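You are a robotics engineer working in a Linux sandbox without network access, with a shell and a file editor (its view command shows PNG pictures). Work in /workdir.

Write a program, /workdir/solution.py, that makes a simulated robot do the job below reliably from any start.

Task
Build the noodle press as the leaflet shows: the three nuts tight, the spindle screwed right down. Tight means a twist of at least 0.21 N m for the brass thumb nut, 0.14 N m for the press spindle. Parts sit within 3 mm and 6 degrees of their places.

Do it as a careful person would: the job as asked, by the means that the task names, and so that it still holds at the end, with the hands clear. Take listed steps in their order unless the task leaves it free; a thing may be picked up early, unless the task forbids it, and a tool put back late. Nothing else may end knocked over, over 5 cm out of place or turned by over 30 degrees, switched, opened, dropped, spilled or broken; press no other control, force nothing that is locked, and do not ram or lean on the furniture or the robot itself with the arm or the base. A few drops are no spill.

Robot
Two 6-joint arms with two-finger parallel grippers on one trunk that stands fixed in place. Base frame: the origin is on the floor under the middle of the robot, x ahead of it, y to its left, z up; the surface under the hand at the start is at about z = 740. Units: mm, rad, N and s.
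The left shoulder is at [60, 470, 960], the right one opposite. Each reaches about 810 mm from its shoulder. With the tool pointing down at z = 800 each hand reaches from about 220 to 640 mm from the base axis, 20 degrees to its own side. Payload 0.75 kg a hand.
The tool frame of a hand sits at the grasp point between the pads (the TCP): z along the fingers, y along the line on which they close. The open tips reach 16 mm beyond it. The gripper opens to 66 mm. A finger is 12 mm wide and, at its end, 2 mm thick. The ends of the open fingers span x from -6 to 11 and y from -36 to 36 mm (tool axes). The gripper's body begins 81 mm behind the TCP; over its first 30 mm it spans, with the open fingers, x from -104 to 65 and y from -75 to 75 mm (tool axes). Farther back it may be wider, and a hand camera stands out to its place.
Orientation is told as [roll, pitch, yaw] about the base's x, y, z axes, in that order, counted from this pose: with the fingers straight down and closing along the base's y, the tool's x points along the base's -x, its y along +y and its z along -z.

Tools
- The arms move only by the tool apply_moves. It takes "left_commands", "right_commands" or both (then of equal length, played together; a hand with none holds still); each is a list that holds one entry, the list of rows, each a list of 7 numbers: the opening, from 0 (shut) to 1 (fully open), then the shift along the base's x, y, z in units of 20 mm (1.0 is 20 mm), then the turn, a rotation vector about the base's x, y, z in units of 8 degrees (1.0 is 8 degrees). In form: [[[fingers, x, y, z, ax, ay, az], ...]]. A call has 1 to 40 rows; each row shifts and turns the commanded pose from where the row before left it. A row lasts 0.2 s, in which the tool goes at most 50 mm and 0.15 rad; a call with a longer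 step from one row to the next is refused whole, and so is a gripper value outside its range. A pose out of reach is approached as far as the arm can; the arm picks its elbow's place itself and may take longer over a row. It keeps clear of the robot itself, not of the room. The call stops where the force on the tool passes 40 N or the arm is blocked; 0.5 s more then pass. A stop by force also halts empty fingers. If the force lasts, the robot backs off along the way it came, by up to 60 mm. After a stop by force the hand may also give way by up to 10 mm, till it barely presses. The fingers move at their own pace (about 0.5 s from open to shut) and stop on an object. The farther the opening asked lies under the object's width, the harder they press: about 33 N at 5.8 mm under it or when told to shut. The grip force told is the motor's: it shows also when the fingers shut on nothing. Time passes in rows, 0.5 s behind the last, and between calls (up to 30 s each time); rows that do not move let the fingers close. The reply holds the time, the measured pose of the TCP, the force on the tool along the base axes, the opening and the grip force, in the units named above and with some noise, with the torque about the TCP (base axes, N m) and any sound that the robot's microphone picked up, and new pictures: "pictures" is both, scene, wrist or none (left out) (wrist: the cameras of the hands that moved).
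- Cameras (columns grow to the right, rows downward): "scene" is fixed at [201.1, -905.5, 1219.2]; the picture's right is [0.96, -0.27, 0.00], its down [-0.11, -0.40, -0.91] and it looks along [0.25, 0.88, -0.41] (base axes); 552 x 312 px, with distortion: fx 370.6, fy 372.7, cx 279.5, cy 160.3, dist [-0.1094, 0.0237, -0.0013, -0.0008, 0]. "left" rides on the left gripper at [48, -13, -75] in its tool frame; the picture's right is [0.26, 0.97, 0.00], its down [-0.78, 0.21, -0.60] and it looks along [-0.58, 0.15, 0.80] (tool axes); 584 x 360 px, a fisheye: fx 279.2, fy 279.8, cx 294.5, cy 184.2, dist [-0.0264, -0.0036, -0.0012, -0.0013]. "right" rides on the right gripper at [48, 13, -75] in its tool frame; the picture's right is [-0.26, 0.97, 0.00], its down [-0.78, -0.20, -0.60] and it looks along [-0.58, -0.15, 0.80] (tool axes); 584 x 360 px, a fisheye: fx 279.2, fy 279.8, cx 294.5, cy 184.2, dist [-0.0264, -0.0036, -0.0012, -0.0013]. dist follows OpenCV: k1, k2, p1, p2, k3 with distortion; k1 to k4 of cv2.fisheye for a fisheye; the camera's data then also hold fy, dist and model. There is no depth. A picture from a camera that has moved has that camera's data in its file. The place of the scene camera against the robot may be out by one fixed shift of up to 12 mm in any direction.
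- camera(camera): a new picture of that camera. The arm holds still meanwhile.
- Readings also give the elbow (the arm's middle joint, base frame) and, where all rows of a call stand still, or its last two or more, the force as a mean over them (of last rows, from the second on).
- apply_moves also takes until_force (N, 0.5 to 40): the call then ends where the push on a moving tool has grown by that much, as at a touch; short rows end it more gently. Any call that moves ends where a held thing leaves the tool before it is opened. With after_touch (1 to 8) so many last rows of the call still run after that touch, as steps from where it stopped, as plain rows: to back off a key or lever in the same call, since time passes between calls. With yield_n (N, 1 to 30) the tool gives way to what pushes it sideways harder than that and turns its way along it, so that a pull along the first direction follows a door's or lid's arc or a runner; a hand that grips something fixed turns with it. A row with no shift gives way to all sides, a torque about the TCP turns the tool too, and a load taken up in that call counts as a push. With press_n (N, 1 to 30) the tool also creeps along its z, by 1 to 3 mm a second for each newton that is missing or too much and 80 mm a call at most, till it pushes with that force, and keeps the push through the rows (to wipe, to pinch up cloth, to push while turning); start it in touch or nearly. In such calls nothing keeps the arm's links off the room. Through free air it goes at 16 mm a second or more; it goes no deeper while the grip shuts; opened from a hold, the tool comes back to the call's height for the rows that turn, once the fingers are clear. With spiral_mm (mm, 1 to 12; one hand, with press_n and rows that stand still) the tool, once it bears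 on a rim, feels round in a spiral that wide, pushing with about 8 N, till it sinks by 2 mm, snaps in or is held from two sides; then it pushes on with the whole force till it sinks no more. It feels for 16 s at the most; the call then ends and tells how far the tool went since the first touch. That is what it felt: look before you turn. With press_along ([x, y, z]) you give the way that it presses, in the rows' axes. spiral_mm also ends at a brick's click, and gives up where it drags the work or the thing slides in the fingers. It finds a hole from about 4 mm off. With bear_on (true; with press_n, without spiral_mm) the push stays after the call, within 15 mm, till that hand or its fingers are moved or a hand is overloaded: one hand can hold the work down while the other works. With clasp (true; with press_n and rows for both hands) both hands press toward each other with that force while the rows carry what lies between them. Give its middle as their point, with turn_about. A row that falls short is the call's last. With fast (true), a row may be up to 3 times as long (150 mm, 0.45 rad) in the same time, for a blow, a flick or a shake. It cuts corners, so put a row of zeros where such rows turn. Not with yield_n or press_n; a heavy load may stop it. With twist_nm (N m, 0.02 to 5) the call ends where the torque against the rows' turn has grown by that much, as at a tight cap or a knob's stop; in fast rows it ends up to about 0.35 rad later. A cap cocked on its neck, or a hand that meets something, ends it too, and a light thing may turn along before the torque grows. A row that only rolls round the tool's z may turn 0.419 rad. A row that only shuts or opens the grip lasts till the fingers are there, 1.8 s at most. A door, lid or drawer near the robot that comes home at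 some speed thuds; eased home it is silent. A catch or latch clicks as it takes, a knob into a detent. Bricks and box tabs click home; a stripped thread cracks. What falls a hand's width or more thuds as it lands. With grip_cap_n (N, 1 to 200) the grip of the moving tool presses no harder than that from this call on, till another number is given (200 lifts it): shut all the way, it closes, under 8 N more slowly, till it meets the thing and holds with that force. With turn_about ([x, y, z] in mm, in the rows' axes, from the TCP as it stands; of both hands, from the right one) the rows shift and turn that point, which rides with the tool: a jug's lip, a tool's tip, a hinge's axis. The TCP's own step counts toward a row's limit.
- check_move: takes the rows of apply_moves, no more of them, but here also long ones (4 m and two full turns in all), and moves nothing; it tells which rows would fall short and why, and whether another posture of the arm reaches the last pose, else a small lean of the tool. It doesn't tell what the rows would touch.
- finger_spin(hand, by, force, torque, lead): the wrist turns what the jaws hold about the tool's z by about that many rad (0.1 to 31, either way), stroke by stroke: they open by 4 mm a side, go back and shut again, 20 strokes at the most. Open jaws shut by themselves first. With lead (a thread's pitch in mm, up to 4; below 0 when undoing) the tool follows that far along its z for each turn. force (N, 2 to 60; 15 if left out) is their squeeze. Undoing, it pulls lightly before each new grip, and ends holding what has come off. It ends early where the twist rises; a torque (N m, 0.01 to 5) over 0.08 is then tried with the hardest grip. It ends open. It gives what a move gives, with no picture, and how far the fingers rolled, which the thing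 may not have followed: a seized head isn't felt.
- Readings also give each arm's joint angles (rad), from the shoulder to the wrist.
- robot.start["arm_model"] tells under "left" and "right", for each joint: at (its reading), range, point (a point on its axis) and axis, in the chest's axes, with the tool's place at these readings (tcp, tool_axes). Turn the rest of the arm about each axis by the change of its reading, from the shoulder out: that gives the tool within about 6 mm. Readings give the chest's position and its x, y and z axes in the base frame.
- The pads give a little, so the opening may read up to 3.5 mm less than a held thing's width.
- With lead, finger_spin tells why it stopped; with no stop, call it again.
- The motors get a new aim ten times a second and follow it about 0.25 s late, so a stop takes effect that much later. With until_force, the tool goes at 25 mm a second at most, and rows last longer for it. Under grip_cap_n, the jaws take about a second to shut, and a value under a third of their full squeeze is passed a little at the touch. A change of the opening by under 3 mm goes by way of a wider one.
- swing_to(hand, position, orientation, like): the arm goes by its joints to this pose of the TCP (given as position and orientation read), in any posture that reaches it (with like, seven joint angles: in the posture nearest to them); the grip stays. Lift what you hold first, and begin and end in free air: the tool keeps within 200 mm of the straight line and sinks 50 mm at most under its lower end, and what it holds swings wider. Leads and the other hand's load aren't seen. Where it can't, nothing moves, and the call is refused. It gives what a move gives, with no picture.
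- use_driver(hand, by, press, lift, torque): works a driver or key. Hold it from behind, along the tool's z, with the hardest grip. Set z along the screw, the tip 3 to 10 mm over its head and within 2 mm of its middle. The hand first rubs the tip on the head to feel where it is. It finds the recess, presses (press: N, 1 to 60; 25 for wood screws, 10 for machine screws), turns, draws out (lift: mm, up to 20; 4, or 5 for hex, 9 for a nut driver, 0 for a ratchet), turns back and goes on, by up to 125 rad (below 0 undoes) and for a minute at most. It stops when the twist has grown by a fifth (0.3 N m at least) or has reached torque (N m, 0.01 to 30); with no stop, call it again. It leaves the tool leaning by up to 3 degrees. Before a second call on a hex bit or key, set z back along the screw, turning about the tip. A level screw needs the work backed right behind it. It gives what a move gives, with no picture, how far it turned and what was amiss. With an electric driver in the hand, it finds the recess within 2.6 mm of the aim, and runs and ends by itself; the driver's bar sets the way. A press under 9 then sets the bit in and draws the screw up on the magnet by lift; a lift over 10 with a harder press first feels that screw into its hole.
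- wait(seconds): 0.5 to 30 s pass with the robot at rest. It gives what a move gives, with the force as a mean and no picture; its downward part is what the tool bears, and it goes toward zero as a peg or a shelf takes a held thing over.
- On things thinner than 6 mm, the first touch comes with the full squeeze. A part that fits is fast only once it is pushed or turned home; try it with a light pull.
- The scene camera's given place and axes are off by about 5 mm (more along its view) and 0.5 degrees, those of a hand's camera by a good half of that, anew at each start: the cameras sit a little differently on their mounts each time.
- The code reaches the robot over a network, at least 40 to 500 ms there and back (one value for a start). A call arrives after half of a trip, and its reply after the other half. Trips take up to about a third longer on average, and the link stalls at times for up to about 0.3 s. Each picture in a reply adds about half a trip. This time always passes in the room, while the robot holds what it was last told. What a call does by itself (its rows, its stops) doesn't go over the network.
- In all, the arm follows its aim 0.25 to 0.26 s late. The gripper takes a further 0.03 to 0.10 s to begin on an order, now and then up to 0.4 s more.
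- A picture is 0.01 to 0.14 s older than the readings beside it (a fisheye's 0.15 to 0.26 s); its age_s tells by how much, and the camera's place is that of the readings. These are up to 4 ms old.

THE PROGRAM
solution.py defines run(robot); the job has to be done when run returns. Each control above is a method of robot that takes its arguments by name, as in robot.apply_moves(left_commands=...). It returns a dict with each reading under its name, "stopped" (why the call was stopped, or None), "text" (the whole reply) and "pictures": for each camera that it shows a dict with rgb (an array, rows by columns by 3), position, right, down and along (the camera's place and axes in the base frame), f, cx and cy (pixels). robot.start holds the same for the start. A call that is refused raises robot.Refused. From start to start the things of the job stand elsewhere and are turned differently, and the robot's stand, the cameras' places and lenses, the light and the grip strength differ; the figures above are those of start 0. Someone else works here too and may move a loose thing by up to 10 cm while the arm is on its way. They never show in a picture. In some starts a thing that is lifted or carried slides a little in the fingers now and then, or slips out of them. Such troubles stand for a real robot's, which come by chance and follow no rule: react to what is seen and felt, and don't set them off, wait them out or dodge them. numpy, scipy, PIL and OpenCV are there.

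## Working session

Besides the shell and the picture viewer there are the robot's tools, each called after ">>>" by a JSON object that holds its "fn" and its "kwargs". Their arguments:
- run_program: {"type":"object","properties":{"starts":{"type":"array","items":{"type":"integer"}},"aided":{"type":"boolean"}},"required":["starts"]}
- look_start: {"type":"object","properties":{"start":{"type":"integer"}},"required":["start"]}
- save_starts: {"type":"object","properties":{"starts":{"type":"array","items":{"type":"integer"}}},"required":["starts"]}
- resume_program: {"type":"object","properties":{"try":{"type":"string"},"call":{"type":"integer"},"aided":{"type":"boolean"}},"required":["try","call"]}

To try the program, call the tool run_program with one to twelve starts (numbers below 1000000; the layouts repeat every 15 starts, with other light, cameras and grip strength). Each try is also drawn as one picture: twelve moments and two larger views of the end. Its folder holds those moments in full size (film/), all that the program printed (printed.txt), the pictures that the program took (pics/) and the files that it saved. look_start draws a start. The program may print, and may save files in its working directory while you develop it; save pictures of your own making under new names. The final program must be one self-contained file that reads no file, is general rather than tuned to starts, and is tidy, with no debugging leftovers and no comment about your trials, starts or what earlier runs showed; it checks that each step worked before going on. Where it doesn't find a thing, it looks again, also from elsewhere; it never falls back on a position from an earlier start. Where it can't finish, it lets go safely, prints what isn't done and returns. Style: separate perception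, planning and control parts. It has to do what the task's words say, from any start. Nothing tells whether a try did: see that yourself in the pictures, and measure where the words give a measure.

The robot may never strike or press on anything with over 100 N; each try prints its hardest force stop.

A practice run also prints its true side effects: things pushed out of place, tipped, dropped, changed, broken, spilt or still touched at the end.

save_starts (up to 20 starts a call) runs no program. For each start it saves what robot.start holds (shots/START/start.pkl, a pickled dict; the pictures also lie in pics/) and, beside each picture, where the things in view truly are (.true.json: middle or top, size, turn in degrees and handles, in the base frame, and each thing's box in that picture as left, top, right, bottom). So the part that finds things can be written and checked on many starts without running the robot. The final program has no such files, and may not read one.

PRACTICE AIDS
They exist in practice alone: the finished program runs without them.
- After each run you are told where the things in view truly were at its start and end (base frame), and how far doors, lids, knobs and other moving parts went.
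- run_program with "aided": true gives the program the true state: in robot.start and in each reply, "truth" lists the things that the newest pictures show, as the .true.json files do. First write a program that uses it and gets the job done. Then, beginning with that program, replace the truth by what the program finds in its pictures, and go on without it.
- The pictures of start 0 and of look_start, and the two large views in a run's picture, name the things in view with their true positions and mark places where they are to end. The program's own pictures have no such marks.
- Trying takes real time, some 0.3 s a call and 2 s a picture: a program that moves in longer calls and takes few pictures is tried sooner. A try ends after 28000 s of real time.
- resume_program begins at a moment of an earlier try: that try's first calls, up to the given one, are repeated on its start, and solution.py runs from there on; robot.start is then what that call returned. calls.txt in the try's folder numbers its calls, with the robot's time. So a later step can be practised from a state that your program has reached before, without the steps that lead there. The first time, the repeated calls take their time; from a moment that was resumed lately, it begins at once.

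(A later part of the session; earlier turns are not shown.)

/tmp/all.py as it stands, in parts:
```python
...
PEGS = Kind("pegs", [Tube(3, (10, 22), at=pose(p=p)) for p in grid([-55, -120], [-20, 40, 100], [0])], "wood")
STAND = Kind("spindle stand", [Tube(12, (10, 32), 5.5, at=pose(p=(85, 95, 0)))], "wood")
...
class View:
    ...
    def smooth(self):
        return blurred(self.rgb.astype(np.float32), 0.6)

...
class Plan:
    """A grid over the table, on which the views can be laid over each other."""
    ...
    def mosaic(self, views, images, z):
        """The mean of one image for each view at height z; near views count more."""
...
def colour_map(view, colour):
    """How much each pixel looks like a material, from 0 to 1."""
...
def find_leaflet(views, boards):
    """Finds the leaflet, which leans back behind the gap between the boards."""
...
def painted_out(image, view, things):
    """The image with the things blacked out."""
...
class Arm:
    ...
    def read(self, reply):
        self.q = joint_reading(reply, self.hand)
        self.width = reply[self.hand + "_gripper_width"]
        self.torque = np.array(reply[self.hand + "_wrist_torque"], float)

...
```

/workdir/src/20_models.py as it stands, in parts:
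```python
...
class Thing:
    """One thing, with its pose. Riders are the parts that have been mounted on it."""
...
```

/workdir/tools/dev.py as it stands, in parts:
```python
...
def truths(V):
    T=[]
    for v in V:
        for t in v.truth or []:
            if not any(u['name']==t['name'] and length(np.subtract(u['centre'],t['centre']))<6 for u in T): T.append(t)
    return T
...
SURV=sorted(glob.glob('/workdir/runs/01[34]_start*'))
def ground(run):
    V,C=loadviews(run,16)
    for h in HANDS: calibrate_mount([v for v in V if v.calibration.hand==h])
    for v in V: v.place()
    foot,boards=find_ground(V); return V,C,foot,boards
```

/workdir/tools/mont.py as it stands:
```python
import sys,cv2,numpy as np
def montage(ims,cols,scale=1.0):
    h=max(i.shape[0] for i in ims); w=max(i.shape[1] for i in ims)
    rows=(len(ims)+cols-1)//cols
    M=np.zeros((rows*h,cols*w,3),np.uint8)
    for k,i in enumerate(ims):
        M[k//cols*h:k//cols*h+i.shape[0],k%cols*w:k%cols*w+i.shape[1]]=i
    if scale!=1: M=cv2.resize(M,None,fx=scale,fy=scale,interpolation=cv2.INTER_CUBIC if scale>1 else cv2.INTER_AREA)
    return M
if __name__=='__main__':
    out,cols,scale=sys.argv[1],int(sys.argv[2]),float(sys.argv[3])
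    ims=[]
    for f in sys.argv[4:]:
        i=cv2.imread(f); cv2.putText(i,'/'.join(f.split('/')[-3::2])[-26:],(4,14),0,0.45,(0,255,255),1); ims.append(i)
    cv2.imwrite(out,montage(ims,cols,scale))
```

```bash
cd /workdir; cat src/30_view.py src/31_sweep.py src/32_ground.py src/34_parts.py
```

```text
# ======================================================================================
# Perception: pictures, and fitting shapes to their edges
# ======================================================================================

def sampled(image, pixels, border=cv2.BORDER_CONSTANT):
    """The image's values at an array of (column, row) pairs."""
    flat = np.asarray(pixels, np.float32).reshape(-1, 2)
    padded = np.resize(flat, (len(flat) // 1024 + 1, 1024, 2)) if len(flat) > 1024 else np.resize(flat, (1, len(flat) + 1, 2))
    values = cv2.remap(image, padded, None, cv2.INTER_LINEAR, borderMode=border)
    return values.reshape(-1, *image.shape[2:])[:len(flat)].reshape(*np.shape(pixels)[:-1], *image.shape[2:])


def blurred(image, sigma):
    return cv2.GaussianBlur(image, (0, 0), sigma)


def ramp(values, zero, one):
    return np.clip((values - zero) / (one - zero), 0, 1)


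class View:
    """A picture from a hand's camera. Its twist is the part of its pose that the calibration does not explain."""

    SPREAD = np.array([0.003, 0.003, 0.003, 0.9, 0.9, 0.9])

    def __init__(self, picture, calibration, q, width):
        self.rgb = np.asarray(picture["rgb"])
        self.focus, self.centre = np.array([picture["f"], picture["fy"]]), np.array([picture["cx"], picture["cy"]])
        self.distortion = np.array(picture["dist"])
        self.calibration, self.width = calibration, width
        self.q = sharpened(calibration.hand, q, camera_pose(picture) @ inverse(calibration.told_mount))
        self.twist = np.zeros(6)
        self.place()

    def place(self):
        self.pose = nudged(self.calibration.tool(self.q) @ self.calibration.mount(), self.twist)
        self.eye = self.pose[:3, 3]

    @property
    def tool(self):
        return self.pose @ inverse(self.calibration.mount())

    def project(self, points, camera=None):
        camera = self.pose if camera is None else camera
        local = (points - camera[:3, 3]) @ camera[:3, :3]
        radius = np.hypot(local[..., 0], local[..., 1]) + 1e-9
        angle = np.arctan2(radius, local[..., 2])
        square, k = np.minimum(angle, 1.4) ** 2, self.distortion
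        bent = angle * (1 + square * (k[0] + square * (k[1] + square * (k[2] + square * k[3]))))
        return local[..., :2] * (bent / radius)[..., None] * self.focus + self.centre

    def slopes(self, points, camera=None):
        """The points' pixels, and how these move per mm along each axis."""
        pixels = self.project(points + np.vstack([np.zeros(3), np.eye(3) * 0.01])[:, None], camera)
        return pixels[0], np.moveaxis(pixels[1:] - pixels[0], 0, -1) / 0.01

    def clear(self):
        """255 where the picture shows the room, 0 on the fingers and beyond the lens's circle."""
        rows, columns = self.rgb.shape[:2]
        mask = np.zeros((rows, columns), np.uint8)
        cv2.circle(mask, (columns // 2, rows // 2), int(0.485 * columns), 255, -1)
        for piece in FINGER_PIECES:
            for corners in on_fingers(piece, self.width):
                points = np.linspace(corners[:, None], corners[None], 7).reshape(-1, 3)
                cv2.fillConvexPoly(mask, cv2.convexHull(self.project(points, self.calibration.mount()).astype(np.int32)), 0)
        return cv2.erode(mask, np.ones((5, 5), np.uint8), borderValue=0)

    def shows(self, pixels):
        return sampled(self.clear, pixels) == 255

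    def white(self):
        """The brightness of well-lit ground."""
        return max(40.0, float(np.percentile(self.rgb[..., 1][self.clear > 0], 80)))

    def smooth(self):
        return blurred(self.rgb.astype(np.float32), 0.6)

    def grain(self):
        """The edges in the picture: their direction as a doubled angle, at a length that saturates with contrast."""
        image = blurred(np.sqrt(self.rgb.astype(np.float32) / self.white + 0.04), 0.9)
        gx, gy = (cv2.Sobel(image, -1, *order) / 8 for order in ((1, 0), (0, 1)))
        xx, yy, xy = (gx * gx).sum(2), (gy * gy).sum(2), (gx * gy).sum(2)
        field = np.stack([xx - yy, 2 * xy], -1) / (xx + yy + 0.022 ** 2)[..., None]
        return field * (self.clear > 0)[..., None]

    def unhidden(self, points, blockers):
        """Which of the points are in the picture, with none of the blockers before them."""
        seen = self.shows(self.project(points))
        rays = unit(points - self.eye)
        for blocker in blockers:
            offset = blocker.middle - self.eye
            near = seen & (offset @ offset - (rays @ offset) ** 2 < blocker.kind.reach ** 2)
            if near.any():
                seen[near] = ~blocker.hides(points[near], self.eye)
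        return seen

    def edges(self, thing, blockers=(), spacing=5.0):
        """Points on the edges of a thing and its riders that the picture should show, with their tangents."""
        points, tangents = [], []
        for part in thing.group:
            step = spacing * length(part.middle - self.eye) / self.focus[0]
            p, t = part.kind.edges(carried(inverse(part.T), self.eye), step * (2.5 if part.kind is BOARD else 1))
            points.append(carried(part.T, p))
            tangents.append(t @ part.T[:3, :3].T)
        points, tangents = np.vstack(points), np.vstack(tangents)
        seen = self.unhidden(points, {*thing.group, *blockers})
        return points[seen], tangents[seen]


def edge_normals(slopes, tangents):
    along = unit(np.einsum("nij,nj->ni", slopes, tangents))
    return np.stack([-along[:, 1], along[:, 0]], 1)


def profiles(image, pixels, normals, offsets):
    """The image across each edge point, averaged a little along the edge."""
    line = pixels[:, None] + normals[:, None] * offsets[:, None]
    along = (normals[:, ::-1] * [1, -1])[:, None]
    return sampled(image, np.stack([line - 1.2 * along, line, line + 1.2 * along]), cv2.BORDER_REPLICATE).mean(0)


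def nearest_edges(image, pixels, normals, sigma, faint):
    """How far along its normal each point lies from the likeliest edge near it, and how clear that edge is."""
    offsets = span(max(2, 2.5 * sigma) + 1, 0.5)
    values = profiles(image, pixels, normals, offsets)
    slope = length(values[:, 2:] - values[:, :-2])
    before, here, after = slope[:, :-2], slope[:, 1:-1], slope[:, 2:]
    merit = ((here >= after) & (here > before)) * here / (here + 4 * faint) * np.exp(-0.5 * (offsets[2:-2] / sigma) ** 2)
    best = np.arange(len(pixels)), merit.argmax(1)
    fraction = (before[best] - after[best]) / np.minimum(before[best] - 2 * here[best] + after[best], -1e-6)
    clarity = (merit[best] > 0) * here[best] ** 2 / (here[best] ** 2 + (2 * faint) ** 2)
    return offsets[2:-2][best[1]] + np.clip(fraction / 4, -0.5, 0.5), clarity


def edge_gaps(view, thing, pixels, normals, sigma):
    return nearest_edges(view.smooth, pixels, normals, sigma, 0.02 * view.white)


def adjust(views, things, sigmas, blockers=(), cameras=True, calibrations=(), gaps=edge_gaps):
    """Moves the things, and if wished the cameras and calibrations, till the edges in the views agree with them.

    Each sigma gives one round, in which edges are sought about that many pixels off. Returns the share of each
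    thing's edge points that met an edge, and their number.
    """
    blocks, size = {}, 0
    for owner in [*things, *(views if cameras else ()), *calibrations]:
        blocks[owner] = np.arange(size, size + (15 if owner in calibrations else 6))
        size += len(blocks[owner])
    levers = {view: view.calibration.camera_slopes(view.q) for view in views if view.calibration in blocks}
    for count, sigma in enumerate(sigmas):
        if count % 3 == 0:
            edges = {(view, thing): (*view.edges(thing, blockers), inverse(thing.T)) for view in views for thing in things}
        H, b = np.zeros((size, size)), np.zeros(size)
        met = {thing: np.zeros(2) for thing in things}
        for (view, thing), (points, tangents, back) in edges.items():
            if len(points) < 4:
                continue
            moved = thing.T @ back
            points = carried(moved, points)
            pixels, slopes = view.slopes(points)
            normals = edge_normals(slopes, tangents @ moved[:3, :3].T)
            gap, clarity = gaps(view, thing, pixels, normals, sigma)
            met[thing] += (clarity * np.exp(-0.5 * (gap / 1.2) ** 2)).sum(), len(points)
            weight = clarity / (1 + (gap / (0.6 * sigma)) ** 2) / (0.4 + 0.2 * sigma) ** 2
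            pull = np.einsum("ni,nij->nj", normals, slopes)
            columns = {thing: np.hstack([np.cross(points - thing.T[:3, 3], pull), pull])}
            if cameras:
                columns[view] = -np.hstack([np.cross(points - view.eye, pull), pull])
            if view in levers:
                columns[view.calibration] = columns[view] @ levers[view]
            A, index = np.hstack(list(columns.values())), np.concatenate([blocks[owner] for owner in columns])
            H[np.ix_(index, index)] += A.T @ (A * weight[:, None])
            b[index] += A.T @ (weight * gap)
        for owner, index in blocks.items():
            if owner in things:
                firmness, off = owner.firmness, twist_between(owner.expected, owner.T)
            elif owner in calibrations:
                firmness, off = np.diag(1 / owner.spread), owner.values - owner.expected
            else:
                firmness, off = np.diag(1 / (View.SPREAD * max(1.0, sigma / 3))), owner.twist
            H[np.ix_(index, index)] += firmness.T @ firmness
            b[index] -= firmness.T @ firmness @ off
        step = np.linalg.solve(H, b)
        for thing in things:
            thing.move_to(nudged(thing.T, step[blocks[thing]]))
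        for calibration in calibrations:
            calibration.values = calibration.values + step[blocks[calibration]]
        for view in views if cameras else ():
            view.twist = view.twist + step[blocks[view]]
            view.place()
    return {thing: (hits / (total + 8), total) for thing, (hits, total) in met.items()}


def calibrate_mount(views):
    """Finds how a camera sits on its hand from the outline of the open fingers."""
    view, calibration = views[0], views[0].calibration
    brightest = blurred(np.sort([v.rgb for v in views], 0)[-2].astype(np.float32), 0.6)
    points, tangents = [], []
    for first, second, start, end, count in FINGER_EDGES:
        for a, b in on_fingers(np.array([FINGER_CORNERS[first], FINGER_CORNERS[second]]), view.width):
            points.append(a + np.linspace(start, end, count)[:, None] * (b - a))
            tangents.append(np.tile(unit(b - a), (count, 1)))
    points, tangents = np.vstack(points), np.vstack(tangents)
    fits, firmness = [], calibration.spread[9:] ** -2
    for shift in [np.zeros(3), *grid(*[(-3.5, 3.5)] * 3)]:
        twist = np.r_[0, 0, 0, shift]
        for sigma in (10, 8, 6, 4, 3, 2, 1.5, 1, 1):
            mount = nudged(calibration.told_mount, twist)
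            pixels, slopes = view.slopes(points, mount)
            normals = edge_normals(slopes, tangents)
            gap, clarity = nearest_edges(brightest, pixels, normals, sigma, 8.0)
            weight = clarity / (1 + (gap / sigma) ** 2) / 0.5 ** 2
            pull = np.einsum("ni,nij->nj", normals, slopes)
            A = -np.hstack([np.cross(points - mount[:3, 3], pull), pull])
            twist = twist + np.linalg.solve(A.T @ (A * weight[:, None]) + np.diag(firmness), A.T @ (weight * gap) - firmness * twist)
        fits.append((np.mean(clarity * np.exp(-gap ** 2)), twist))
    quality, twist = max(fits, key=lambda fit: fit[0])
    calibration.values[9:] = calibration.expected[9:] = twist
    calibration.spread[9:] = np.repeat([0.001, 0.15], 3)
    return quality


def sweep(views, thing, shifts, blockers=(), spacing=6.0):
    """How well the views' edges agree with the thing at each shift from its pose, from 0 to 1."""
    total, count = np.zeros(len(shifts)), 20
    for view in views:
        points, tangents = view.edges(thing, blockers, spacing)
        if len(points) > 3:
            pixels, slopes = view.slopes(points)
            nx, ny = edge_normals(slopes, tangents).T
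            field = sampled(view.grain, pixels + (shifts @ slopes.reshape(-1, 3).T).reshape(len(shifts), -1, 2))
            total += field.reshape(len(shifts), -1) @ np.stack([nx * nx - ny * ny, 2 * nx * ny], 1).ravel()
            count += len(points)
    return total / count


def best_pose(views, kind, poses, shifts, blockers=(), spacing=6.0):
    """The score and pose that fit best among the poses, each tried at all shifts."""
    scores = np.array([sweep(views, Thing(kind, T), shifts, blockers, spacing) for T in poses])
    which, shift = np.unravel_index(scores.argmax(), scores.shape)
    return scores.max(), shifted(poses[which], shifts[shift])


# ======================================================================================
# Perception: the foot and the boards, which also calibrate the arms
# ======================================================================================

WORK_LOW, WORK_HIGH = np.array([170.0, -700.0]), np.array([760.0, 580.0])
DISC = Kind("foot's disc", FOOT.solids[:1], "iron", grain=30)
WOOD_HUE = (0.37, 0.03)


class Plan:
    """A grid over the table, on which the views can be laid over each other."""

    def __init__(self, cell, low=WORK_LOW, high=WORK_HIGH):
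        axes = [np.arange(a, b, cell) for a, b in zip(low, high)]
        self.cell, self.xy = cell, grid(*axes).reshape(len(axes[0]), len(axes[1]), 2)

    def at(self, z):
        return np.dstack([self.xy, np.full(self.xy.shape[:2], z)])

    def mosaic(self, views, images, z):
        """The mean of one image for each view at height z; near views count more."""
        points, total, weights = self.at(z), 0.0, 0.0
        for view, image in zip(views, images):
            pixels = view.project(points)
            weight = view.shows(pixels) * np.minimum(1, 350 / length(points - view.eye)) ** 3
            total, weights = total + sampled(image, pixels) * weight, weights + weight
        return (total / (weights + 0.3)).astype(np.float32)

    def peak(self, values):
        return self.xy.reshape(-1, 2)[np.argmax(values)]


def hues(view):
    """For each pixel how warm, how greenish and how light it is."""
    red, green, blue = np.moveaxis(view.smooth / view.white + 0.03, 2, 0)
    return np.dstack([np.log(red / blue), np.log(green / np.sqrt(red * blue)), np.maximum(red, np.maximum(green, blue))])


def on_boards(boards, points, margin=0.0):
    """Which of the points lie over a board that is widened by the margin."""
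    local = [carried(inverse(board.T), points)[..., :2] for board in boards]
    return np.any([(abs(p) < BOARD_HALF + margin).all(-1) for p in local], 0)


def balance(views, boards=()):
    """Notes in each view the hue that bare table has there; without boards, one rough hue for all the views."""
    points, found = Plan(10, (250, -640), (640, 520)).at(TABLE_Z + 5).reshape(-1, 3), []
    for view in views:
        pixels = view.project(points)
        values = sampled(hues(view), pixels)
        if boards:
            values[on_boards(boards, points), :2] -= WOOD_HUE
        found.append(values[view.shows(pixels) & (values[:, 2] > 0.65), :2])
    overall = np.percentile(np.vstack(found + [[(0.3, 0.06)]]), 50 if boards else 30, axis=0)
    for view, values in zip(views, found):
        view.table_hue = np.median(values, 0) if boards and len(values) > 40 else overall


def colour_map(view, colour):
    """How much each pixel looks like a material, from 0 to 1."""
    warm, greenish, light = np.moveaxis(hues(view) - [*view.table_hue, 0], 2, 0)
    maps = {
        "iron": lambda: ramp(light, 0.78, 0.48),
        "dark": lambda: ramp(light, 0.62, 0.38),
        "wood": lambda: ramp(warm, 0.08, 0.35) * ramp(light, 0.4, 0.55),
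        "red": lambda: ramp(greenish, -0.09, -0.24),
        "blue": lambda: ramp(warm, -0.35, -0.6),
        "brass": lambda: ramp(greenish, 0.09, 0.22),
        "steel": lambda: ramp(warm, -0.04, -0.14),
    }
    return maps[colour]().astype(np.float32)


def outline_gaps(maps):
    """A measure for `adjust` that seeks the step into a region, which carries from far off."""

    def gaps(view, thing, pixels, normals, sigma):
        outwards = np.sign(((pixels - view.project(thing.middle)) * normals).sum(1))
        width = int(4 + sigma / 2)
        offsets = span(2.5 * sigma + width, 1.0)
        values = np.cumsum(profiles(maps[view, thing.kind], pixels, normals * outwards[:, None], offsets), 1)
        shown = np.cumsum(~view.shows(pixels[:, None] + (normals * outwards[:, None])[:, None] * offsets[:, None]), 1)
        step = (2 * values[:, width:-width] - values[:, :-2 * width] - values[:, 2 * width:]) / width
        step *= shown[:, 2 * width:] == shown[:, :-2 * width]
        best = (step * np.exp(-0.5 * (offsets[width:-width] / (1.5 * sigma)) ** 2)).argmax(1)
        return (offsets[width:-width][best] + 0.5) * outwards, ramp(step[np.arange(len(best)), best], 0.15, 0.5) * 0.3

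    return gaps


def find_ground(views):
    """Finds the foot and the two boards, and calibrates the arms on them."""
    calibrations = list({view.calibration: None for view in views})
    for calibration in calibrations:
        balance([view for view in views if view.calibration is calibration])
    maps = {(view, kind): colour_map(view, kind.colour) for view in views for kind in (DISC, BOARD)}
    plan = Plan(5)
    dark, wood = (plan.mosaic(views, [maps[view, kind] for view in views], BOARD_Z) for kind in (DISC, BOARD))
    radius = length(grid(span(140, 5), span(140, 5))).reshape(57, 57)
    template = (radius < 80) / (radius < 80).sum() - (radius > 110) * (radius < 140) / ((radius > 110) * (radius < 140)).sum()
    centre = plan.peak(cv2.filter2D(dark, -1, template) * (plan.xy[..., 0] > 280) * (abs(plan.xy[..., 1]) < 400))
    loose = np.array([1e-4, 1e-4, 0.15, 40, 40, 0.05])
    disc = Thing(DISC, pose(p=(*centre, TABLE_Z)), loose)
    cover = cv2.boxFilter(wood, -1, tuple((BOARD_HALF[::-1] * 2 / plan.cell).astype(int).tolist()), borderType=cv2.BORDER_CONSTANT)
    boards = [Thing(BOARD, pose(p=(*plan.peak(cover * (side * (plan.xy[..., 1] - centre[1]) > 150)), TABLE_Z)), loose) for side in (1, -1)]
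    adjust(views, [disc, *boards], (20, 20, 16, 12, 10, 8, 6, 5, 4, 3, 2), calibrations=calibrations, gaps=outline_gaps(maps))
    poses = [disc.T @ pose(rot_z(a)) for a in np.radians(np.arange(0, 120, 2.0))]
    foot = Thing(FOOT, best_pose(views, FOOT, poses, grid(span(1.5, 1.5), span(1.5, 1.5), [0]), spacing=14)[1], loose)
    adjust(views, [foot, *boards], (3, 2, 1.5, 1.2, 1, 1), calibrations=calibrations)
    balance(views, boards)
    return foot, boards


def find_leaflet(views, boards):
    """Finds the leaflet, which leans back behind the gap between the boards."""
    maps = {(view, LEAFLET): colour_map(view, "steel") * (1 - colour_map(view, "dark")) for view in views}
    between = np.mean([board.middle for board in boards], 0)
    plan = Plan(5, (between[0] + 120, between[1] - 300), (between[0] + 420, between[1] + 300))
    paper = plan.mosaic(views, [maps[view, LEAFLET] for view in views], BOARD_Z)
    step = np.outer(np.sign(span(30, 5)), np.ones(81))
    base = plan.peak(cv2.filter2D(paper, -1, step, borderType=cv2.BORDER_REPLICATE) * (abs(plan.xy[..., 1] - between[1]) < 100))
    fits = {}
    for start in [base, *(between[:2] + [ahead, 0] for ahead in (200, 240, 280))]:
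        leaflet = Thing(LEAFLET, pose(p=(*start, TABLE_Z)), [1e-4, 1e-4, 0.15, 30, 30, 0.05])
        adjust(views, [leaflet], (16, 12, 10, 8, 6, 4, 3, 2), cameras=False, gaps=outline_gaps(maps))
        fits[leaflet] = adjust(views, [leaflet], (3, 2, 1.5), cameras=False)[leaflet][0]
        if fits[leaflet] > 0.5:
            break
    return max(fits, key=fits.get)


# ======================================================================================
# Perception: finding the loose parts
# ======================================================================================

FREE = np.array([0.15, 0.15, 0.15, 5.0, 5.0, 4.0])
ASKEW = np.array([0.04, 0.04, 0.04, 2.0, 2.0, 1.0])


def resting(kind, tilt):
    """The pose of a kind tilted about y, with its middle over the origin and its lowest point at height 0."""
    R = rot_y(math.radians(tilt))
    return pose(R, np.r_[-(R @ kind.middle)[:2], -(kind.hull @ R[2]).min() - 0.1])


def attitudes(kind, tilt):
    """Poses of a kind at a tilt, in all ways that it may face."""
    rest, level = resting(kind, tilt), tilt % 180 == 0
    step = min(0.5, 8.0 / (kind.radius if level else kind.reach * max(abs(math.sin(math.radians(tilt))), 0.3)))
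    if level:
        yaws = np.arange(0, TURN / kind.spokes, step) if kind.spokes else [0.0]
    else:
        yaws = np.arange(0, np.pi if kind.either_way and tilt == 90 else TURN, step)
    if level or tilt in kind.rests or not kind.spokes:
        return [pose(rot_z(yaw)) @ rest for yaw in yaws]
    return [pose(rot_z(yaw)) @ rest @ pose(rot_z(spin)) for yaw in np.arange(0, TURN, TURN / 6) for spin in np.arange(0, TURN / kind.spokes, 0.2)]


def painted_out(image, view, things):
    """The image with the things blacked out."""
    for thing in things:
        for piece in thing.kind.pieces:
            points = carried(thing.T, piece)
            if (unit(points - view.eye) @ view.pose[:3, 2]).min() > -0.2:
                outline = cv2.convexHull(view.project(points).round().astype(np.int32))
                cv2.fillConvexPoly(image, outline, 0)
                cv2.polylines(image, [outline], True, 0, 5)
    return image


def closest_views(views, point, count):
    showing = [view for view in views if view.shows(view.project(point))]
    return sorted(showing, key=lambda view: length(point - view.eye))[:count]


def colour_share(views, thing, maps, blockers):
    """How much of what should show of the thing has its colour."""
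    points = thing.skin[::3]
    values = [sampled(maps[view], view.project(points[view.unhidden(points, {thing, *blockers})])) for view in views]
    return float(np.concatenate(values + [np.zeros(5)]).mean())


def seat(thing, boards):
    """Puts a thing that stands level exactly on its ground; else leaves it as it was seen."""
    kind, axis = thing.kind, thing.T[:3, 2]
    if kind.either_way and axis[2] < 0:
        thing.T = thing.T @ pose(rot_y(np.pi), 2 * kind.middle)
    bottom = thing.T[2, 3]
    ground = min((TABLE_Z, BOARD_Z), key=lambda z: abs(z - bottom))
    backed = on_boards(boards, thing.middle, 4 if ground == BOARD_Z else -4) == (ground == BOARD_Z)
    if backed and abs(bottom - ground) < 4 and tilt_of(thing.T) < 0.02 + 2.0 / kind.reach:
        middle, R = thing.middle, swing(thing.T[:3, 2], Z) @ thing.T[:3, :3]
        thing.T = pose(R, (*middle[:2], ground))
        thing.expect(FLAT)
    else:
        thing.expect(ASKEW)


def sightings(views, kind, tilts, maps, plan, boards, known):
    """Fitted things of a kind wherever the views show its colour, each with its score."""
    found = []
    for tilt in tilts:
        points = carried(resting(kind, tilt), kind.skin)
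        tops = points[~Thing(kind, resting(kind, tilt)).hides(points, Z * 1e4)]
        size = length(tops[:, :2]).max()
        blobs = blurred(plan.mosaic(views, [maps[view] for view in views], TABLE_Z + 5 + np.median(tops[:, 2])), 0.45 * size / plan.cell)
        least = max(0.02, 0.15 * blobs.max())
        for _ in range(2 * kind.count + 2):
            if blobs.max() < least:
                break
            spot = np.r_[plan.peak(blobs), 0]
            blobs[length(plan.xy - spot[:2]) < max(size, 14)] = 0
            near = closest_views(views, spot + Z * 765, 7)
            grounds = {BOARD_Z if on_boards(boards, spot, margin) else TABLE_Z for margin in (-size, 6)}
            poses = [shifted(T, spot + Z * ground) for T in attitudes(kind, tilt) for ground in grounds]
            shifts = grid(*[span(6 + 0.22 * size, 2.0)] * 2, [0])
            score, T = best_pose(near[:4], kind, poses, shifts, spacing=8)
            if score > 0.2:
                thing = Thing(kind, T, FREE)
                adjust(near, [thing], (3, 2.5, 2, 1.5, 1.2, 1), known, cameras=False)
                seat(thing, boards)
                adjust(near, [thing], (1.5, 1), known, cameras=False)
                found.append((sweep(near, thing, np.zeros((1, 3)), known)[0], colour_share(near, thing, maps, known), thing))
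    return found
```

```bash
cd /workdir; cat src/50_control.py tools/dev.py dev/log.py; cat /tmp/t.py; cat /tmp/e.py
```

```text
# ======================================================================================
# Control: rows for soft arms
# ======================================================================================

FRICTION_LAG = np.array([5, 10, 8.5, 2.5, 2.5, 5.5]) * 1e-3
DITHER = np.outer([2, -2, 1.5, -1.5, 1, -1, 0], FRICTION_LAG * [1, 1, -1, 1, -1, 1])
ROW_TURN, ROW_SHIFT, ROW_ROLL, ROWS_PER_CALL = 0.14, 46.0, 0.41, 40


def sag(q):
    """How far the joints hang below their command under the arm's own weight."""
    fore = q[1] + q[2]
    hand = math.sin(fore) * math.cos(q[4]) + math.cos(fore) * math.sin(q[4]) * math.cos(q[3])
    elbow = 5.0 * math.sin(fore) + 0.9 * hand
    return np.array([0, 8.4 * math.sin(q[1] + ELBOW_BEND) + elbow, elbow, 0, 0, 0]) * 2e-3


def eased(count):
    t = np.arange(1, count + 1) / count
    return t if count < 3 else 0.4 * t + 0.3 * (1 - np.cos(np.pi * t))


class Arm:
    """One arm. `goal` is where its joints are meant to be and `q` where they were last read."""

    def __init__(self, robot, hand):
        self.robot, self.hand = robot, hand
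        self.calibration = Calibration(hand, robot.start)
        self.opening = FULL_OPENING
        self.read(robot.start)
        self.rebase()

    def read(self, reply):
        self.q = joint_reading(reply, self.hand)
        self.width = reply[self.hand + "_gripper_width"]
        self.torque = np.array(reply[self.hand + "_wrist_torque"], float)

    def rebase(self, limp=False):
        """Takes up the command where a stop has left it."""
        self.goal, self.trim = self.q, np.zeros(6)
        self.command = forward(self.hand, self.q if limp else self.q - sag(self.q))[2]

    @property
    def tool(self):
        return self.calibration.tool(self.q)

    @property
    def aim(self):
        return self.calibration.tool(self.goal)

    @property
    def miss(self):
        return twist_between(self.aim, self.tool)

    def row(self, twist=np.zeros(6)):
        self.command = nudged(self.command, twist)
        return np.r_[self.opening / FULL_OPENING, twist[3:] / 20, np.degrees(twist[:3]) / 8].tolist()

    def rows_toward(self, q):
        twist = twist_between(self.command, nudged(forward(self.hand, q - sag(q))[2], self.trim))
        count = 1 + int(max(length(twist[:3]) / ROW_TURN, length(twist[3:]) / ROW_SHIFT))
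        return [self.row(twist / count) for _ in range(count)]

    def rows_along(self, path):
        """Rows that lead each joint along the path by as much as its friction holds it back."""
        rows = []
        for q in path:
            rows += self.rows_toward(q + FRICTION_LAG * np.clip((q - self.goal) / 0.002, -1, 1))
            self.goal = q
        return rows

    def rows_dither(self):
        """Rows that shake the joints free of their friction."""
        return [row for offset in DITHER for row in self.rows_toward(self.goal + offset)] + [self.row()]

    def path_through(self, stations):
        """Evenly paced joint angles from the goal through the stations."""
        corners = np.array([self.goal, *stations])
        fine = np.concatenate([np.linspace(a, b, 8, endpoint=False) for a, b in zip(corners, corners[1:])] + [corners[-1:]])
        poses = [forward(self.hand, q)[2] for q in fine]
        steps = np.array([twist_between(a, b) for a, b in zip(poses, poses[1:])])
        time = np.r_[0, np.cumsum(np.maximum(length(steps[:, :3]) / 0.095, length(steps[:, 3:]) / 32) + 1e-6)]
        moments = eased(int(time[-1]) + 1) * time[-1]
        return np.stack([np.interp(moments, time, column) for column in fine.T], 1)

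    def path_to(self, target, pace):
        """Joint angles along the straight line to a tool pose."""
        start = self.aim
        twist = twist_between(start, target)
        count = 1 + int(max(length(twist[:3]) / 0.06, length(twist[3:]) / pace))
        path = [self.calibration.joints(nudged(start, twist * t)) for t in eased(count)]
        if any(q is None for q in path):
            raise Setback("a pose lies out of reach")
        return path

    def send(self, rows, **options):
        return play({self: rows}, **options)

    def line(self, target, pace=16.0, hold=0):
        return self.send(self.rows_along(self.path_to(target, pace)) + [self.row()] * hold)

    def settle(self, path=(), tolerance=0.6, rounds=3):
        """Follows the path, then trims the command till the readings meet the goal."""
        rows = self.rows_along(path)
        for _ in range(rounds):
            if self.send(rows + self.rows_dither()):
                raise Setback("the %s arm was stopped" % self.hand)
            miss, rows = self.miss, []
            if length(miss[3:5]) < tolerance and abs(miss[5]) < 1.5 + tolerance and length(miss[:3]) < 0.012 * tolerance:
                break
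            limit = np.repeat([0.04, 12.0], 3)
            self.trim = np.clip(self.trim - miss * [0.8, 0.8, 0.8, 1, 1, 0.7], -limit, limit)

    def set_opening(self, opening, **options):
        self.opening = min(max(opening, 0.0), FULL_OPENING)
        return self.send([self.row()], **options)

    def rows_roll(self, angle, pace=ROW_ROLL):
        """Rows that turn the last joint alone; a positive angle drives a screw home."""
        count = 1 + int(abs(angle) / pace)
        self.goal = self.goal + [0, 0, 0, 0, 0, -SIDE[self.hand] * angle]
        return [self.row(np.r_[self.command[:3, 2] * angle / count, 0, 0, 0]) for _ in range(count)]

    def look(self):
        picture = self.robot.camera(camera=self.hand)["pictures"][self.hand]
        return View(picture, self.calibration, self.q, self.width)


def play(rows, **options):
    """Sends the rows of one or both arms; returns why they were stopped, or None."""
    count = max(len(r) for r in rows.values())
    rows = {arm: r + [arm.row()] * (count - len(r)) for arm, r in rows.items()}
    for first in range(0, count, ROWS_PER_CALL):
        commands = {arm.hand + "_commands": [r[first:first + ROWS_PER_CALL]] for arm, r in rows.items()}
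        reply = next(iter(rows)).robot.apply_moves(**commands, **options)
        for arm in rows:
            arm.read(reply)
            if reply["stopped"]:
                arm.rebase(limp="now the measured one" in reply["stopped"])
        if reply["stopped"]:
            return reply["stopped"]
    return None
import glob,pickle,sys,time,os
_src=''.join(open(f).read() for f in sorted(glob.glob('/workdir/src/*.py')))
open('/tmp/all.py','w').write(_src)
exec(compile(_src,'/tmp/all.py','exec'))
exec(open('/workdir/tools/mont.py').read().split('if __name__')[0])
np.set_printoptions(suppress=True,linewidth=200,precision=2)
KINDS={'iron press foot':FOOT,'catch dish':DISH,'long steel sleeve':LONG_SLEEVE,'short black sleeve':SHORT_SLEEVE,'red cup holder':HOLDER,'brass noodle cup':CUP,'piston':PISTON,'blue bridge':BRIDGE,'brass thumb nut':NUT,'press spindle':SPINDLE}
def readlog(run):
    if os.path.exists(run+'/log.pkl'):
        return [('start',{},e[1]) if len(e)==2 else e for e in pickle.load(open(run+'/log.pkl','rb'))]
    f=open(run+'/log.pk','rb'); L=[]
    while True:
        try: L.append(pickle.load(f))
        except Exception: return L
def picture(p):
    return p if np.ndim(p['rgb'])==3 else {**p,'rgb':cv2.imdecode(p['rgb'],1)}
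def loadviews(run,limit=999,first=False):
    L=readlog(run); C={h:Calibration(h,L[0][2]) for h in HANDS}; V=[]; last={}
    for i,(n,k,r) in enumerate(L):
        if 'left_position' in r or 'right_position' in r: last={**last,**r}
        if i==0 and not first: continue
        for h,p in (r.get('pictures') or {}).items():
            if h in HANDS and len(V)<limit:
                v=View(picture(p),C[h],joint_reading(last,h),last[h+'_gripper_width']); v.truth=r.get('truth'); v.call=i; V.append(v)
    return V,C
def truths(V):
    T=[]
    for v in V:
        for t in v.truth or []:
            if not any(u['name']==t['name'] and length(np.subtract(u['centre'],t['centre']))<6 for u in T): T.append(t)
    return T
def truemid(t):
    c=np.array(t['centre'],float)
    if KINDS.get(t['name']) in (HOLDER,BRIDGE): c=c-rot_z(np.radians(t['yaw']))@[0,17.6,0]
    return c
def truething(t):
    k=KINDS[t['name']]; p=truemid(t); p[2]=t['foot_top_z'][0]
    return Thing(k,pose(rot_z(np.radians(t['yaw'])),p))
def overlay(v,things,sc=1,blockers=None,mask=True,spacing=5):
    im=cv2.resize(v.rgb[...,::-1],None,fx=sc,fy=sc,interpolation=cv2.INTER_CUBIC).copy()
    if mask:
        cs,_=cv2.findContours(cv2.resize(v.clear,None,fx=sc,fy=sc),cv2.RETR_LIST,cv2.CHAIN_APPROX_NONE); cv2.drawContours(im,cs,-1,(255,0,255),1)
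    bl=[p for t in things for p in t.group if p.kind is not BOARD] if blockers is None else blockers
    for o in things:
        for q in (v.project(v.edges(o,bl,spacing)[0])+.5)*sc-.5: cv2.circle(im,(int(q[0]*8),int(q[1]*8)),6,(0,255,0),-1,cv2.LINE_AA,3)
    return im
SURV=sorted(glob.glob('/workdir/runs/01[34]_start*'))
def ground(run):
    V,C=loadviews(run,16)
    for h in HANDS: calibrate_mount([v for v in V if v.calibration.hand==h])
    for v in V: v.place()
    foot,boards=find_ground(V); return V,C,foot,boards


import pickle as _pickle, time as _time, traceback as _tb
class _Logged:
    """Development wrapper: records all calls, pictures as PNG."""
    def __init__(s, robot):
        s.r = robot; s.start = robot.start; s.Refused = robot.Refused; s.f = open("log.pk", "wb"); s.n = 0; s.t = 0; s.truth = None
        s.put("start", {}, robot.start)
    def put(s, name, k, r):
        r = dict(r)
        if r.get("pictures"):
            r["pictures"] = {h: {**p, "rgb": cv2.imencode(".png", np.asarray(p["rgb"]))[1]} for h, p in r["pictures"].items()}
            s.truth = r.get("truth")
        s.t = r.get("time_s", s.t)
        _pickle.dump((name, k, r), s.f); s.f.flush()
    def __getattr__(s, name):
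        def call(**k):
            r = getattr(s.r, name)(**k); s.n += 1; s.put(name, k, r); return r
        return call
exec(open('/workdir/tools/dev.py').read())
ab=lambda k:k.name.split()[-1][:3] if 'sleeve' not in k.name else k.name[0].upper()
for run in SURV[int(sys.argv[1])::2]:
    V,C,foot,boards=ground(run); t0=time.time(); l=find_leaflet(V,boards); T=truths(V)
    known=[foot,l,Thing(PEGS,boards[0].T),Thing(STAND,boards[1].T)]; o=''
    plan=Plan(3)
    for kind in [HOLDER,BRIDGE,CUP,NUT,SPINDLE,DISH,SHORT_SLEEVE,PISTON,LONG_SLEEVE]:
        maps={v:painted_out(colour_map(v,kind.colour) if kind is not LONG_SLEEVE else np.maximum(colour_map(v,'steel'),colour_map(v,'dark')),v,known) for v in V}
        F=sorted(sightings(V,kind,kind.rests,maps,plan,boards,known),key=lambda f:-f[0]); o+=' '+ab(kind); got=[]
        for s,c,th in F:
            if any(length(th.middle-g.middle)<5 for g in got): continue
            d=[(length(truemid(t)-th.middle),t) for t in T if KINDS.get(t['name']) is kind]; e,t=min(d,key=lambda d:d[0])
            ok=e<14 and abs(t['tilt']-np.degrees(tilt_of(th.T)))<6
            if ok and not any(length(th.middle-g.middle)<14 for g in got): known.append(th); got.append(th); o+=' %d/%d'%(s*100,c*100)
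            elif not ok and s>.33: o+=' [%d/%d%s]'%(s*100,c*100,'t%d:%d'%(np.degrees(tilt_of(th.T)),t['tilt']) if e<14 else '')
        if len(got)<kind.count: o+=' MISS'
    print(run[-2:],l.T[:2,3].round(),round(time.time()-t0),o,flush=True)

class Setback(Exception): pass
SURVEY = [(520, 400, 980, 0.35, 2.7), (430, 300, 1000, 0.0, 1.4), (290, 390, 1000, -0.15, 0.0), (560, 210, 990, 0.45, -2.7),
          (400, 10, 990, 0.45, -2.7), (390, 130, 1000, 0.0, -1.4), (270, 170, 1000, -0.15, 0.0), (270, 0, 990, 0.25, 1.6)]
def station(hand, x, y, z, lean, roll):
    return backward(hand, outward(hand, np.array([x, y * SIDE[hand], z], float), lean, roll * SIDE[hand]))
def run(robot):
    robot = _Logged(robot)
    arms = [Arm(robot, h) for h in HANDS]
    for a, b in zip(SURVEY, SURVEY[::-1]):
        rows = {arm: arm.rows_along(arm.path_through([station(arm.hand, *s)])) + [arm.row()] for arm, s in zip(arms, (a, b))}
        st = play(rows)
        print(robot.t, st, [arm.miss[3:].round(1).tolist() for arm in arms]) if st else None
        for arm in arms: robot.camera(camera=arm.hand)
    print(robot.t)
```

```bash
cd /workdir; sed -i 's/.reshape(\*np.shape(pixels)\[:-1\], \*image.shape\[2:\])/.reshape(np.shape(pixels)[:-1] + image.shape[2:])/' src/30_view.py; export OPENBLAS_NUM_THREADS=1; (python /tmp/t.py 0 > /tmp/o0 2>&1 &  python /tmp/t.py 1 > /tmp/o1 2>&1; wait); cat /tmp/o0 /tmp/o1
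```

```text
30 [674.  -8.] 18  hol MISS bri [78/66] [69/67] MISS cup [38/75] MISS nut 72/69 67/65 MISS spi MISS dis 81/86 [44/77t178:0] S MISS pis 35/49 L MISS
32 [651. -39.] 21  hol MISS bri 74/62 [68/64t179:0] cup 69/81 [36/61t174:0] nut 71/65 69/62 58/44 spi MISS dis 75/82 [49/87t174:0] S MISS pis 51/54 L MISS
34 [670.  34.] 19  hol MISS bri 68/68 [64/69t179:0] cup 67/89 nut 68/61 64/62 [55/52t11:19] [42/51t3:19] MISS spi MISS dis [38/55t6:17] MISS S MISS pis 64/75 L MISS
36 [611. -74.] 19  hol MISS bri 68/64 [63/67] cup 68/87 nut 71/56 68/65 67/46 [33/59t84:0] spi MISS dis 76/80 [39/79t178:0] S MISS pis 60/58 L MISS
38 [638. -85.] 21  hol 71/70 bri 74/63 [66/64] cup 69/76 nut 71/52 68/64 66/66 spi MISS dis 76/79 [44/79t176:0] S MISS pis MISS L MISS
40 [704. -22.] 19  hol MISS bri 72/67 [67/68] cup 65/82 [37/81t109:0] nut 69/68 65/58 61/53 [36/60t78:0] [36/66t81:0] spi MISS dis 78/83 [43/77] S MISS pis 41/58 L MISS
42 [ 701. -124.] 19  hol MISS bri 73/62 [69/67] cup 69/91 nut 62/60 62/65 59/59 spi MISS dis 66/75 [43/82] S 72/50 71/58 MISS pis 65/69 L MISS
44 [684. -64.] 17  hol MISS bri 71/62 [59/64] cup 73/85 nut 69/73 66/63 61/60 spi MISS dis 79/75 [45/76t178:0] S MISS pis 68/68 L MISS
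31 [665.  40.] 20  hol MISS bri 73/65 [65/65] cup 72/88 [34/82t107:0] nut 72/67 68/58 68/67 spi MISS dis 83/88 [49/78t177:0] S MISS pis 73/55 L MISS
33 [702.   7.] 18  hol MISS bri 70/68 [66/70] cup 71/85 [35/78t108:0] nut 74/70 68/61 64/51 spi MISS dis 74/82 [40/81] S MISS pis 53/58 L MISS
35 [ 658. -194.] 18  hol MISS bri 69/63 [60/64] cup 73/86 nut 68/67 67/66 63/39 [33/36t79:0] spi MISS dis MISS S MISS pis MISS L MISS
37 [743. -88.] 21  hol MISS bri 73/62 [67/65] cup 74/89 nut 63/48 62/58 59/55 spi MISS dis 82/84 [40/79] S MISS pis MISS L MISS
39 [ 685. -119.] 19  hol MISS bri 69/66 [61/66] cup 75/86 nut 72/67 70/58 69/54 spi MISS dis 77/74 [42/74t177:0] S MISS pis 62/75 L MISS
41 [680. -52.] 21  hol MISS bri 69/64 [63/66] cup 73/89 [33/83t106:0] nut 70/68 69/62 63/60 spi MISS dis 72/82 [44/79] S MISS pis 67/65 L MISS
43 [692. -91.] 17  hol MISS bri 59/64 [51/67t173:9] cup 76/90 nut 74/68 71/58 71/68 [44/63t7:0] spi MISS dis MISS S MISS pis 73/77 L MISS
```

```bash
cd /workdir; export OPENBLAS_NUM_THREADS=1; cat > /tmp/t2.py <<'E'
exec(open('/workdir/tools/dev.py').read())
import pickle
run=SURV[0]
V,C,foot,boards=ground(run); l=find_leaflet(V,boards); T=truths(V)
known=[foot,l,Thing(PEGS,boards[0].T),Thing(STAND,boards[1].T)]
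plan=Plan(3); ims=[]
rgb=np.dstack([plan.mosaic(V,[v.smooth[...,c]/v.white*200 for v in V],755) for c in (2,1,0)]).clip(0,255).astype(np.uint8); ims.append(rgb[::-1,::-1])
for col,z in (('red',755),('dark',775),('steel',775)):
    m=plan.mosaic(V,[painted_out(colour_map(v,col),v,known) for v in V],z)
    ims.append(np.dstack([(m*255).astype(np.uint8)]*3)[::-1,::-1])
cv2.imwrite('view/a.png',cv2.resize(np.vstack([np.hstack(ims[:2]),np.hstack(ims[2:])]),None,fx=1.6,fy=1.6))
for t in T: print(t['name'],np.round(t['centre']),t['tilt'])
E
python /tmp/t2.py
```

```text
iron press foot [475.   5. 814.] 0
catch dish [ 375. -298.  761.] 0
long steel sleeve [434. 130. 780.] 0
short black sleeve [311. 367. 772.] 0
long steel sleeve [478. 160. 780.] 0
short black sleeve [318. 212. 772.] 0
long steel sleeve [665. 203. 749.] 90
short black sleeve [535. 169. 772.] 0
red cup holder [542. 387. 754.] 0
brass noodle cup [ 369. -415.  773.] 21
piston [317. 431. 776.] 14
blue bridge [ 540. -347.  762.] 0
brass thumb nut [529. 260. 757.] 0
brass thumb nut [458. 200. 757.] 0
brass thumb nut [384. 163. 757.] 0
press spindle [ 462. -161.  782.] 0
press parts board [ 427. -266.  756.] 0
press parts board [455. 267. 751.] 0
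```

View /workdir/view/a.png

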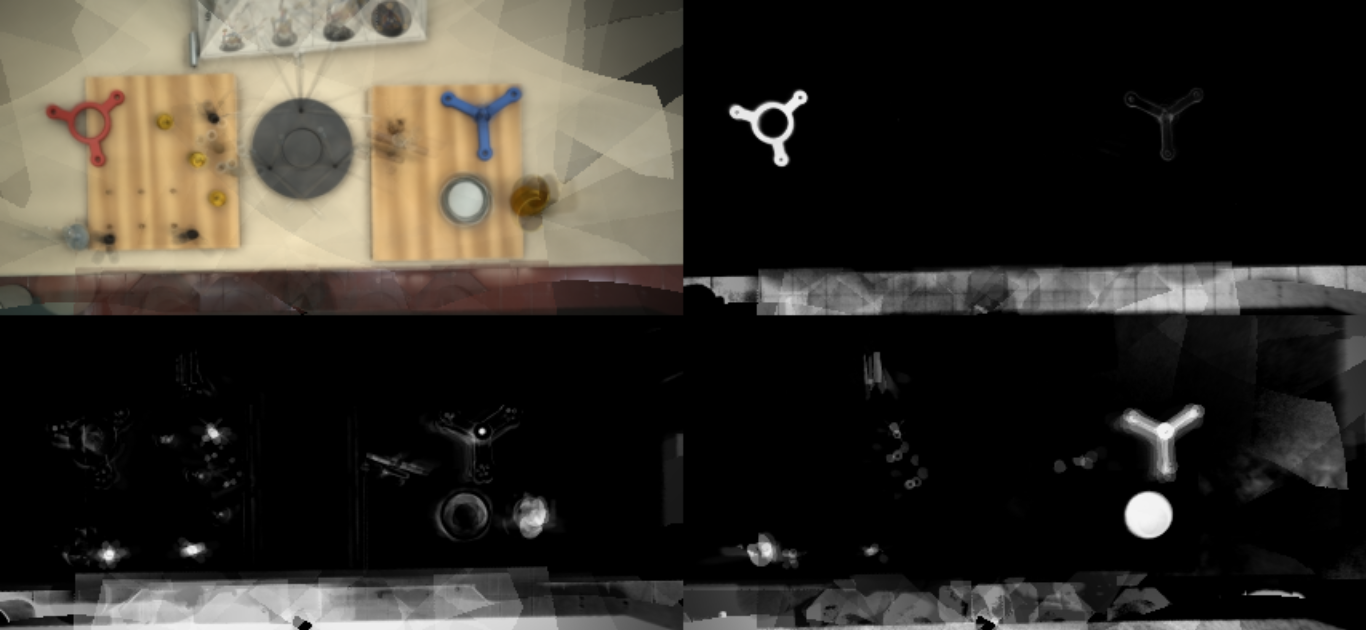

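```bash
cd /workdir; export OPENBLAS_NUM_THREADS=1; cat > /tmp/cache.py <<'E'
exec(open('/workdir/tools/dev.py').read())
for run in SURV[int(sys.argv[1])::2]:
    V,C,foot,boards=ground(run)
    plan=Plan(4,(100,-700),(760,580))
    rgb=np.dstack([plan.mosaic(V,[v.smooth[...,c]/v.white*200 for v in V],742) for c in (2,1,0)]).clip(0,255).astype(np.uint8)
    cv2.imwrite('/tmp/m_%s.png'%run[-2:],rgb[::-1,::-1])
E
(python /tmp/cache.py 0 & python /tmp/cache.py 1; wait); python tools/mont.py view/a.png 4 1 /tmp/m_*.png
```

```text
(no output)
```

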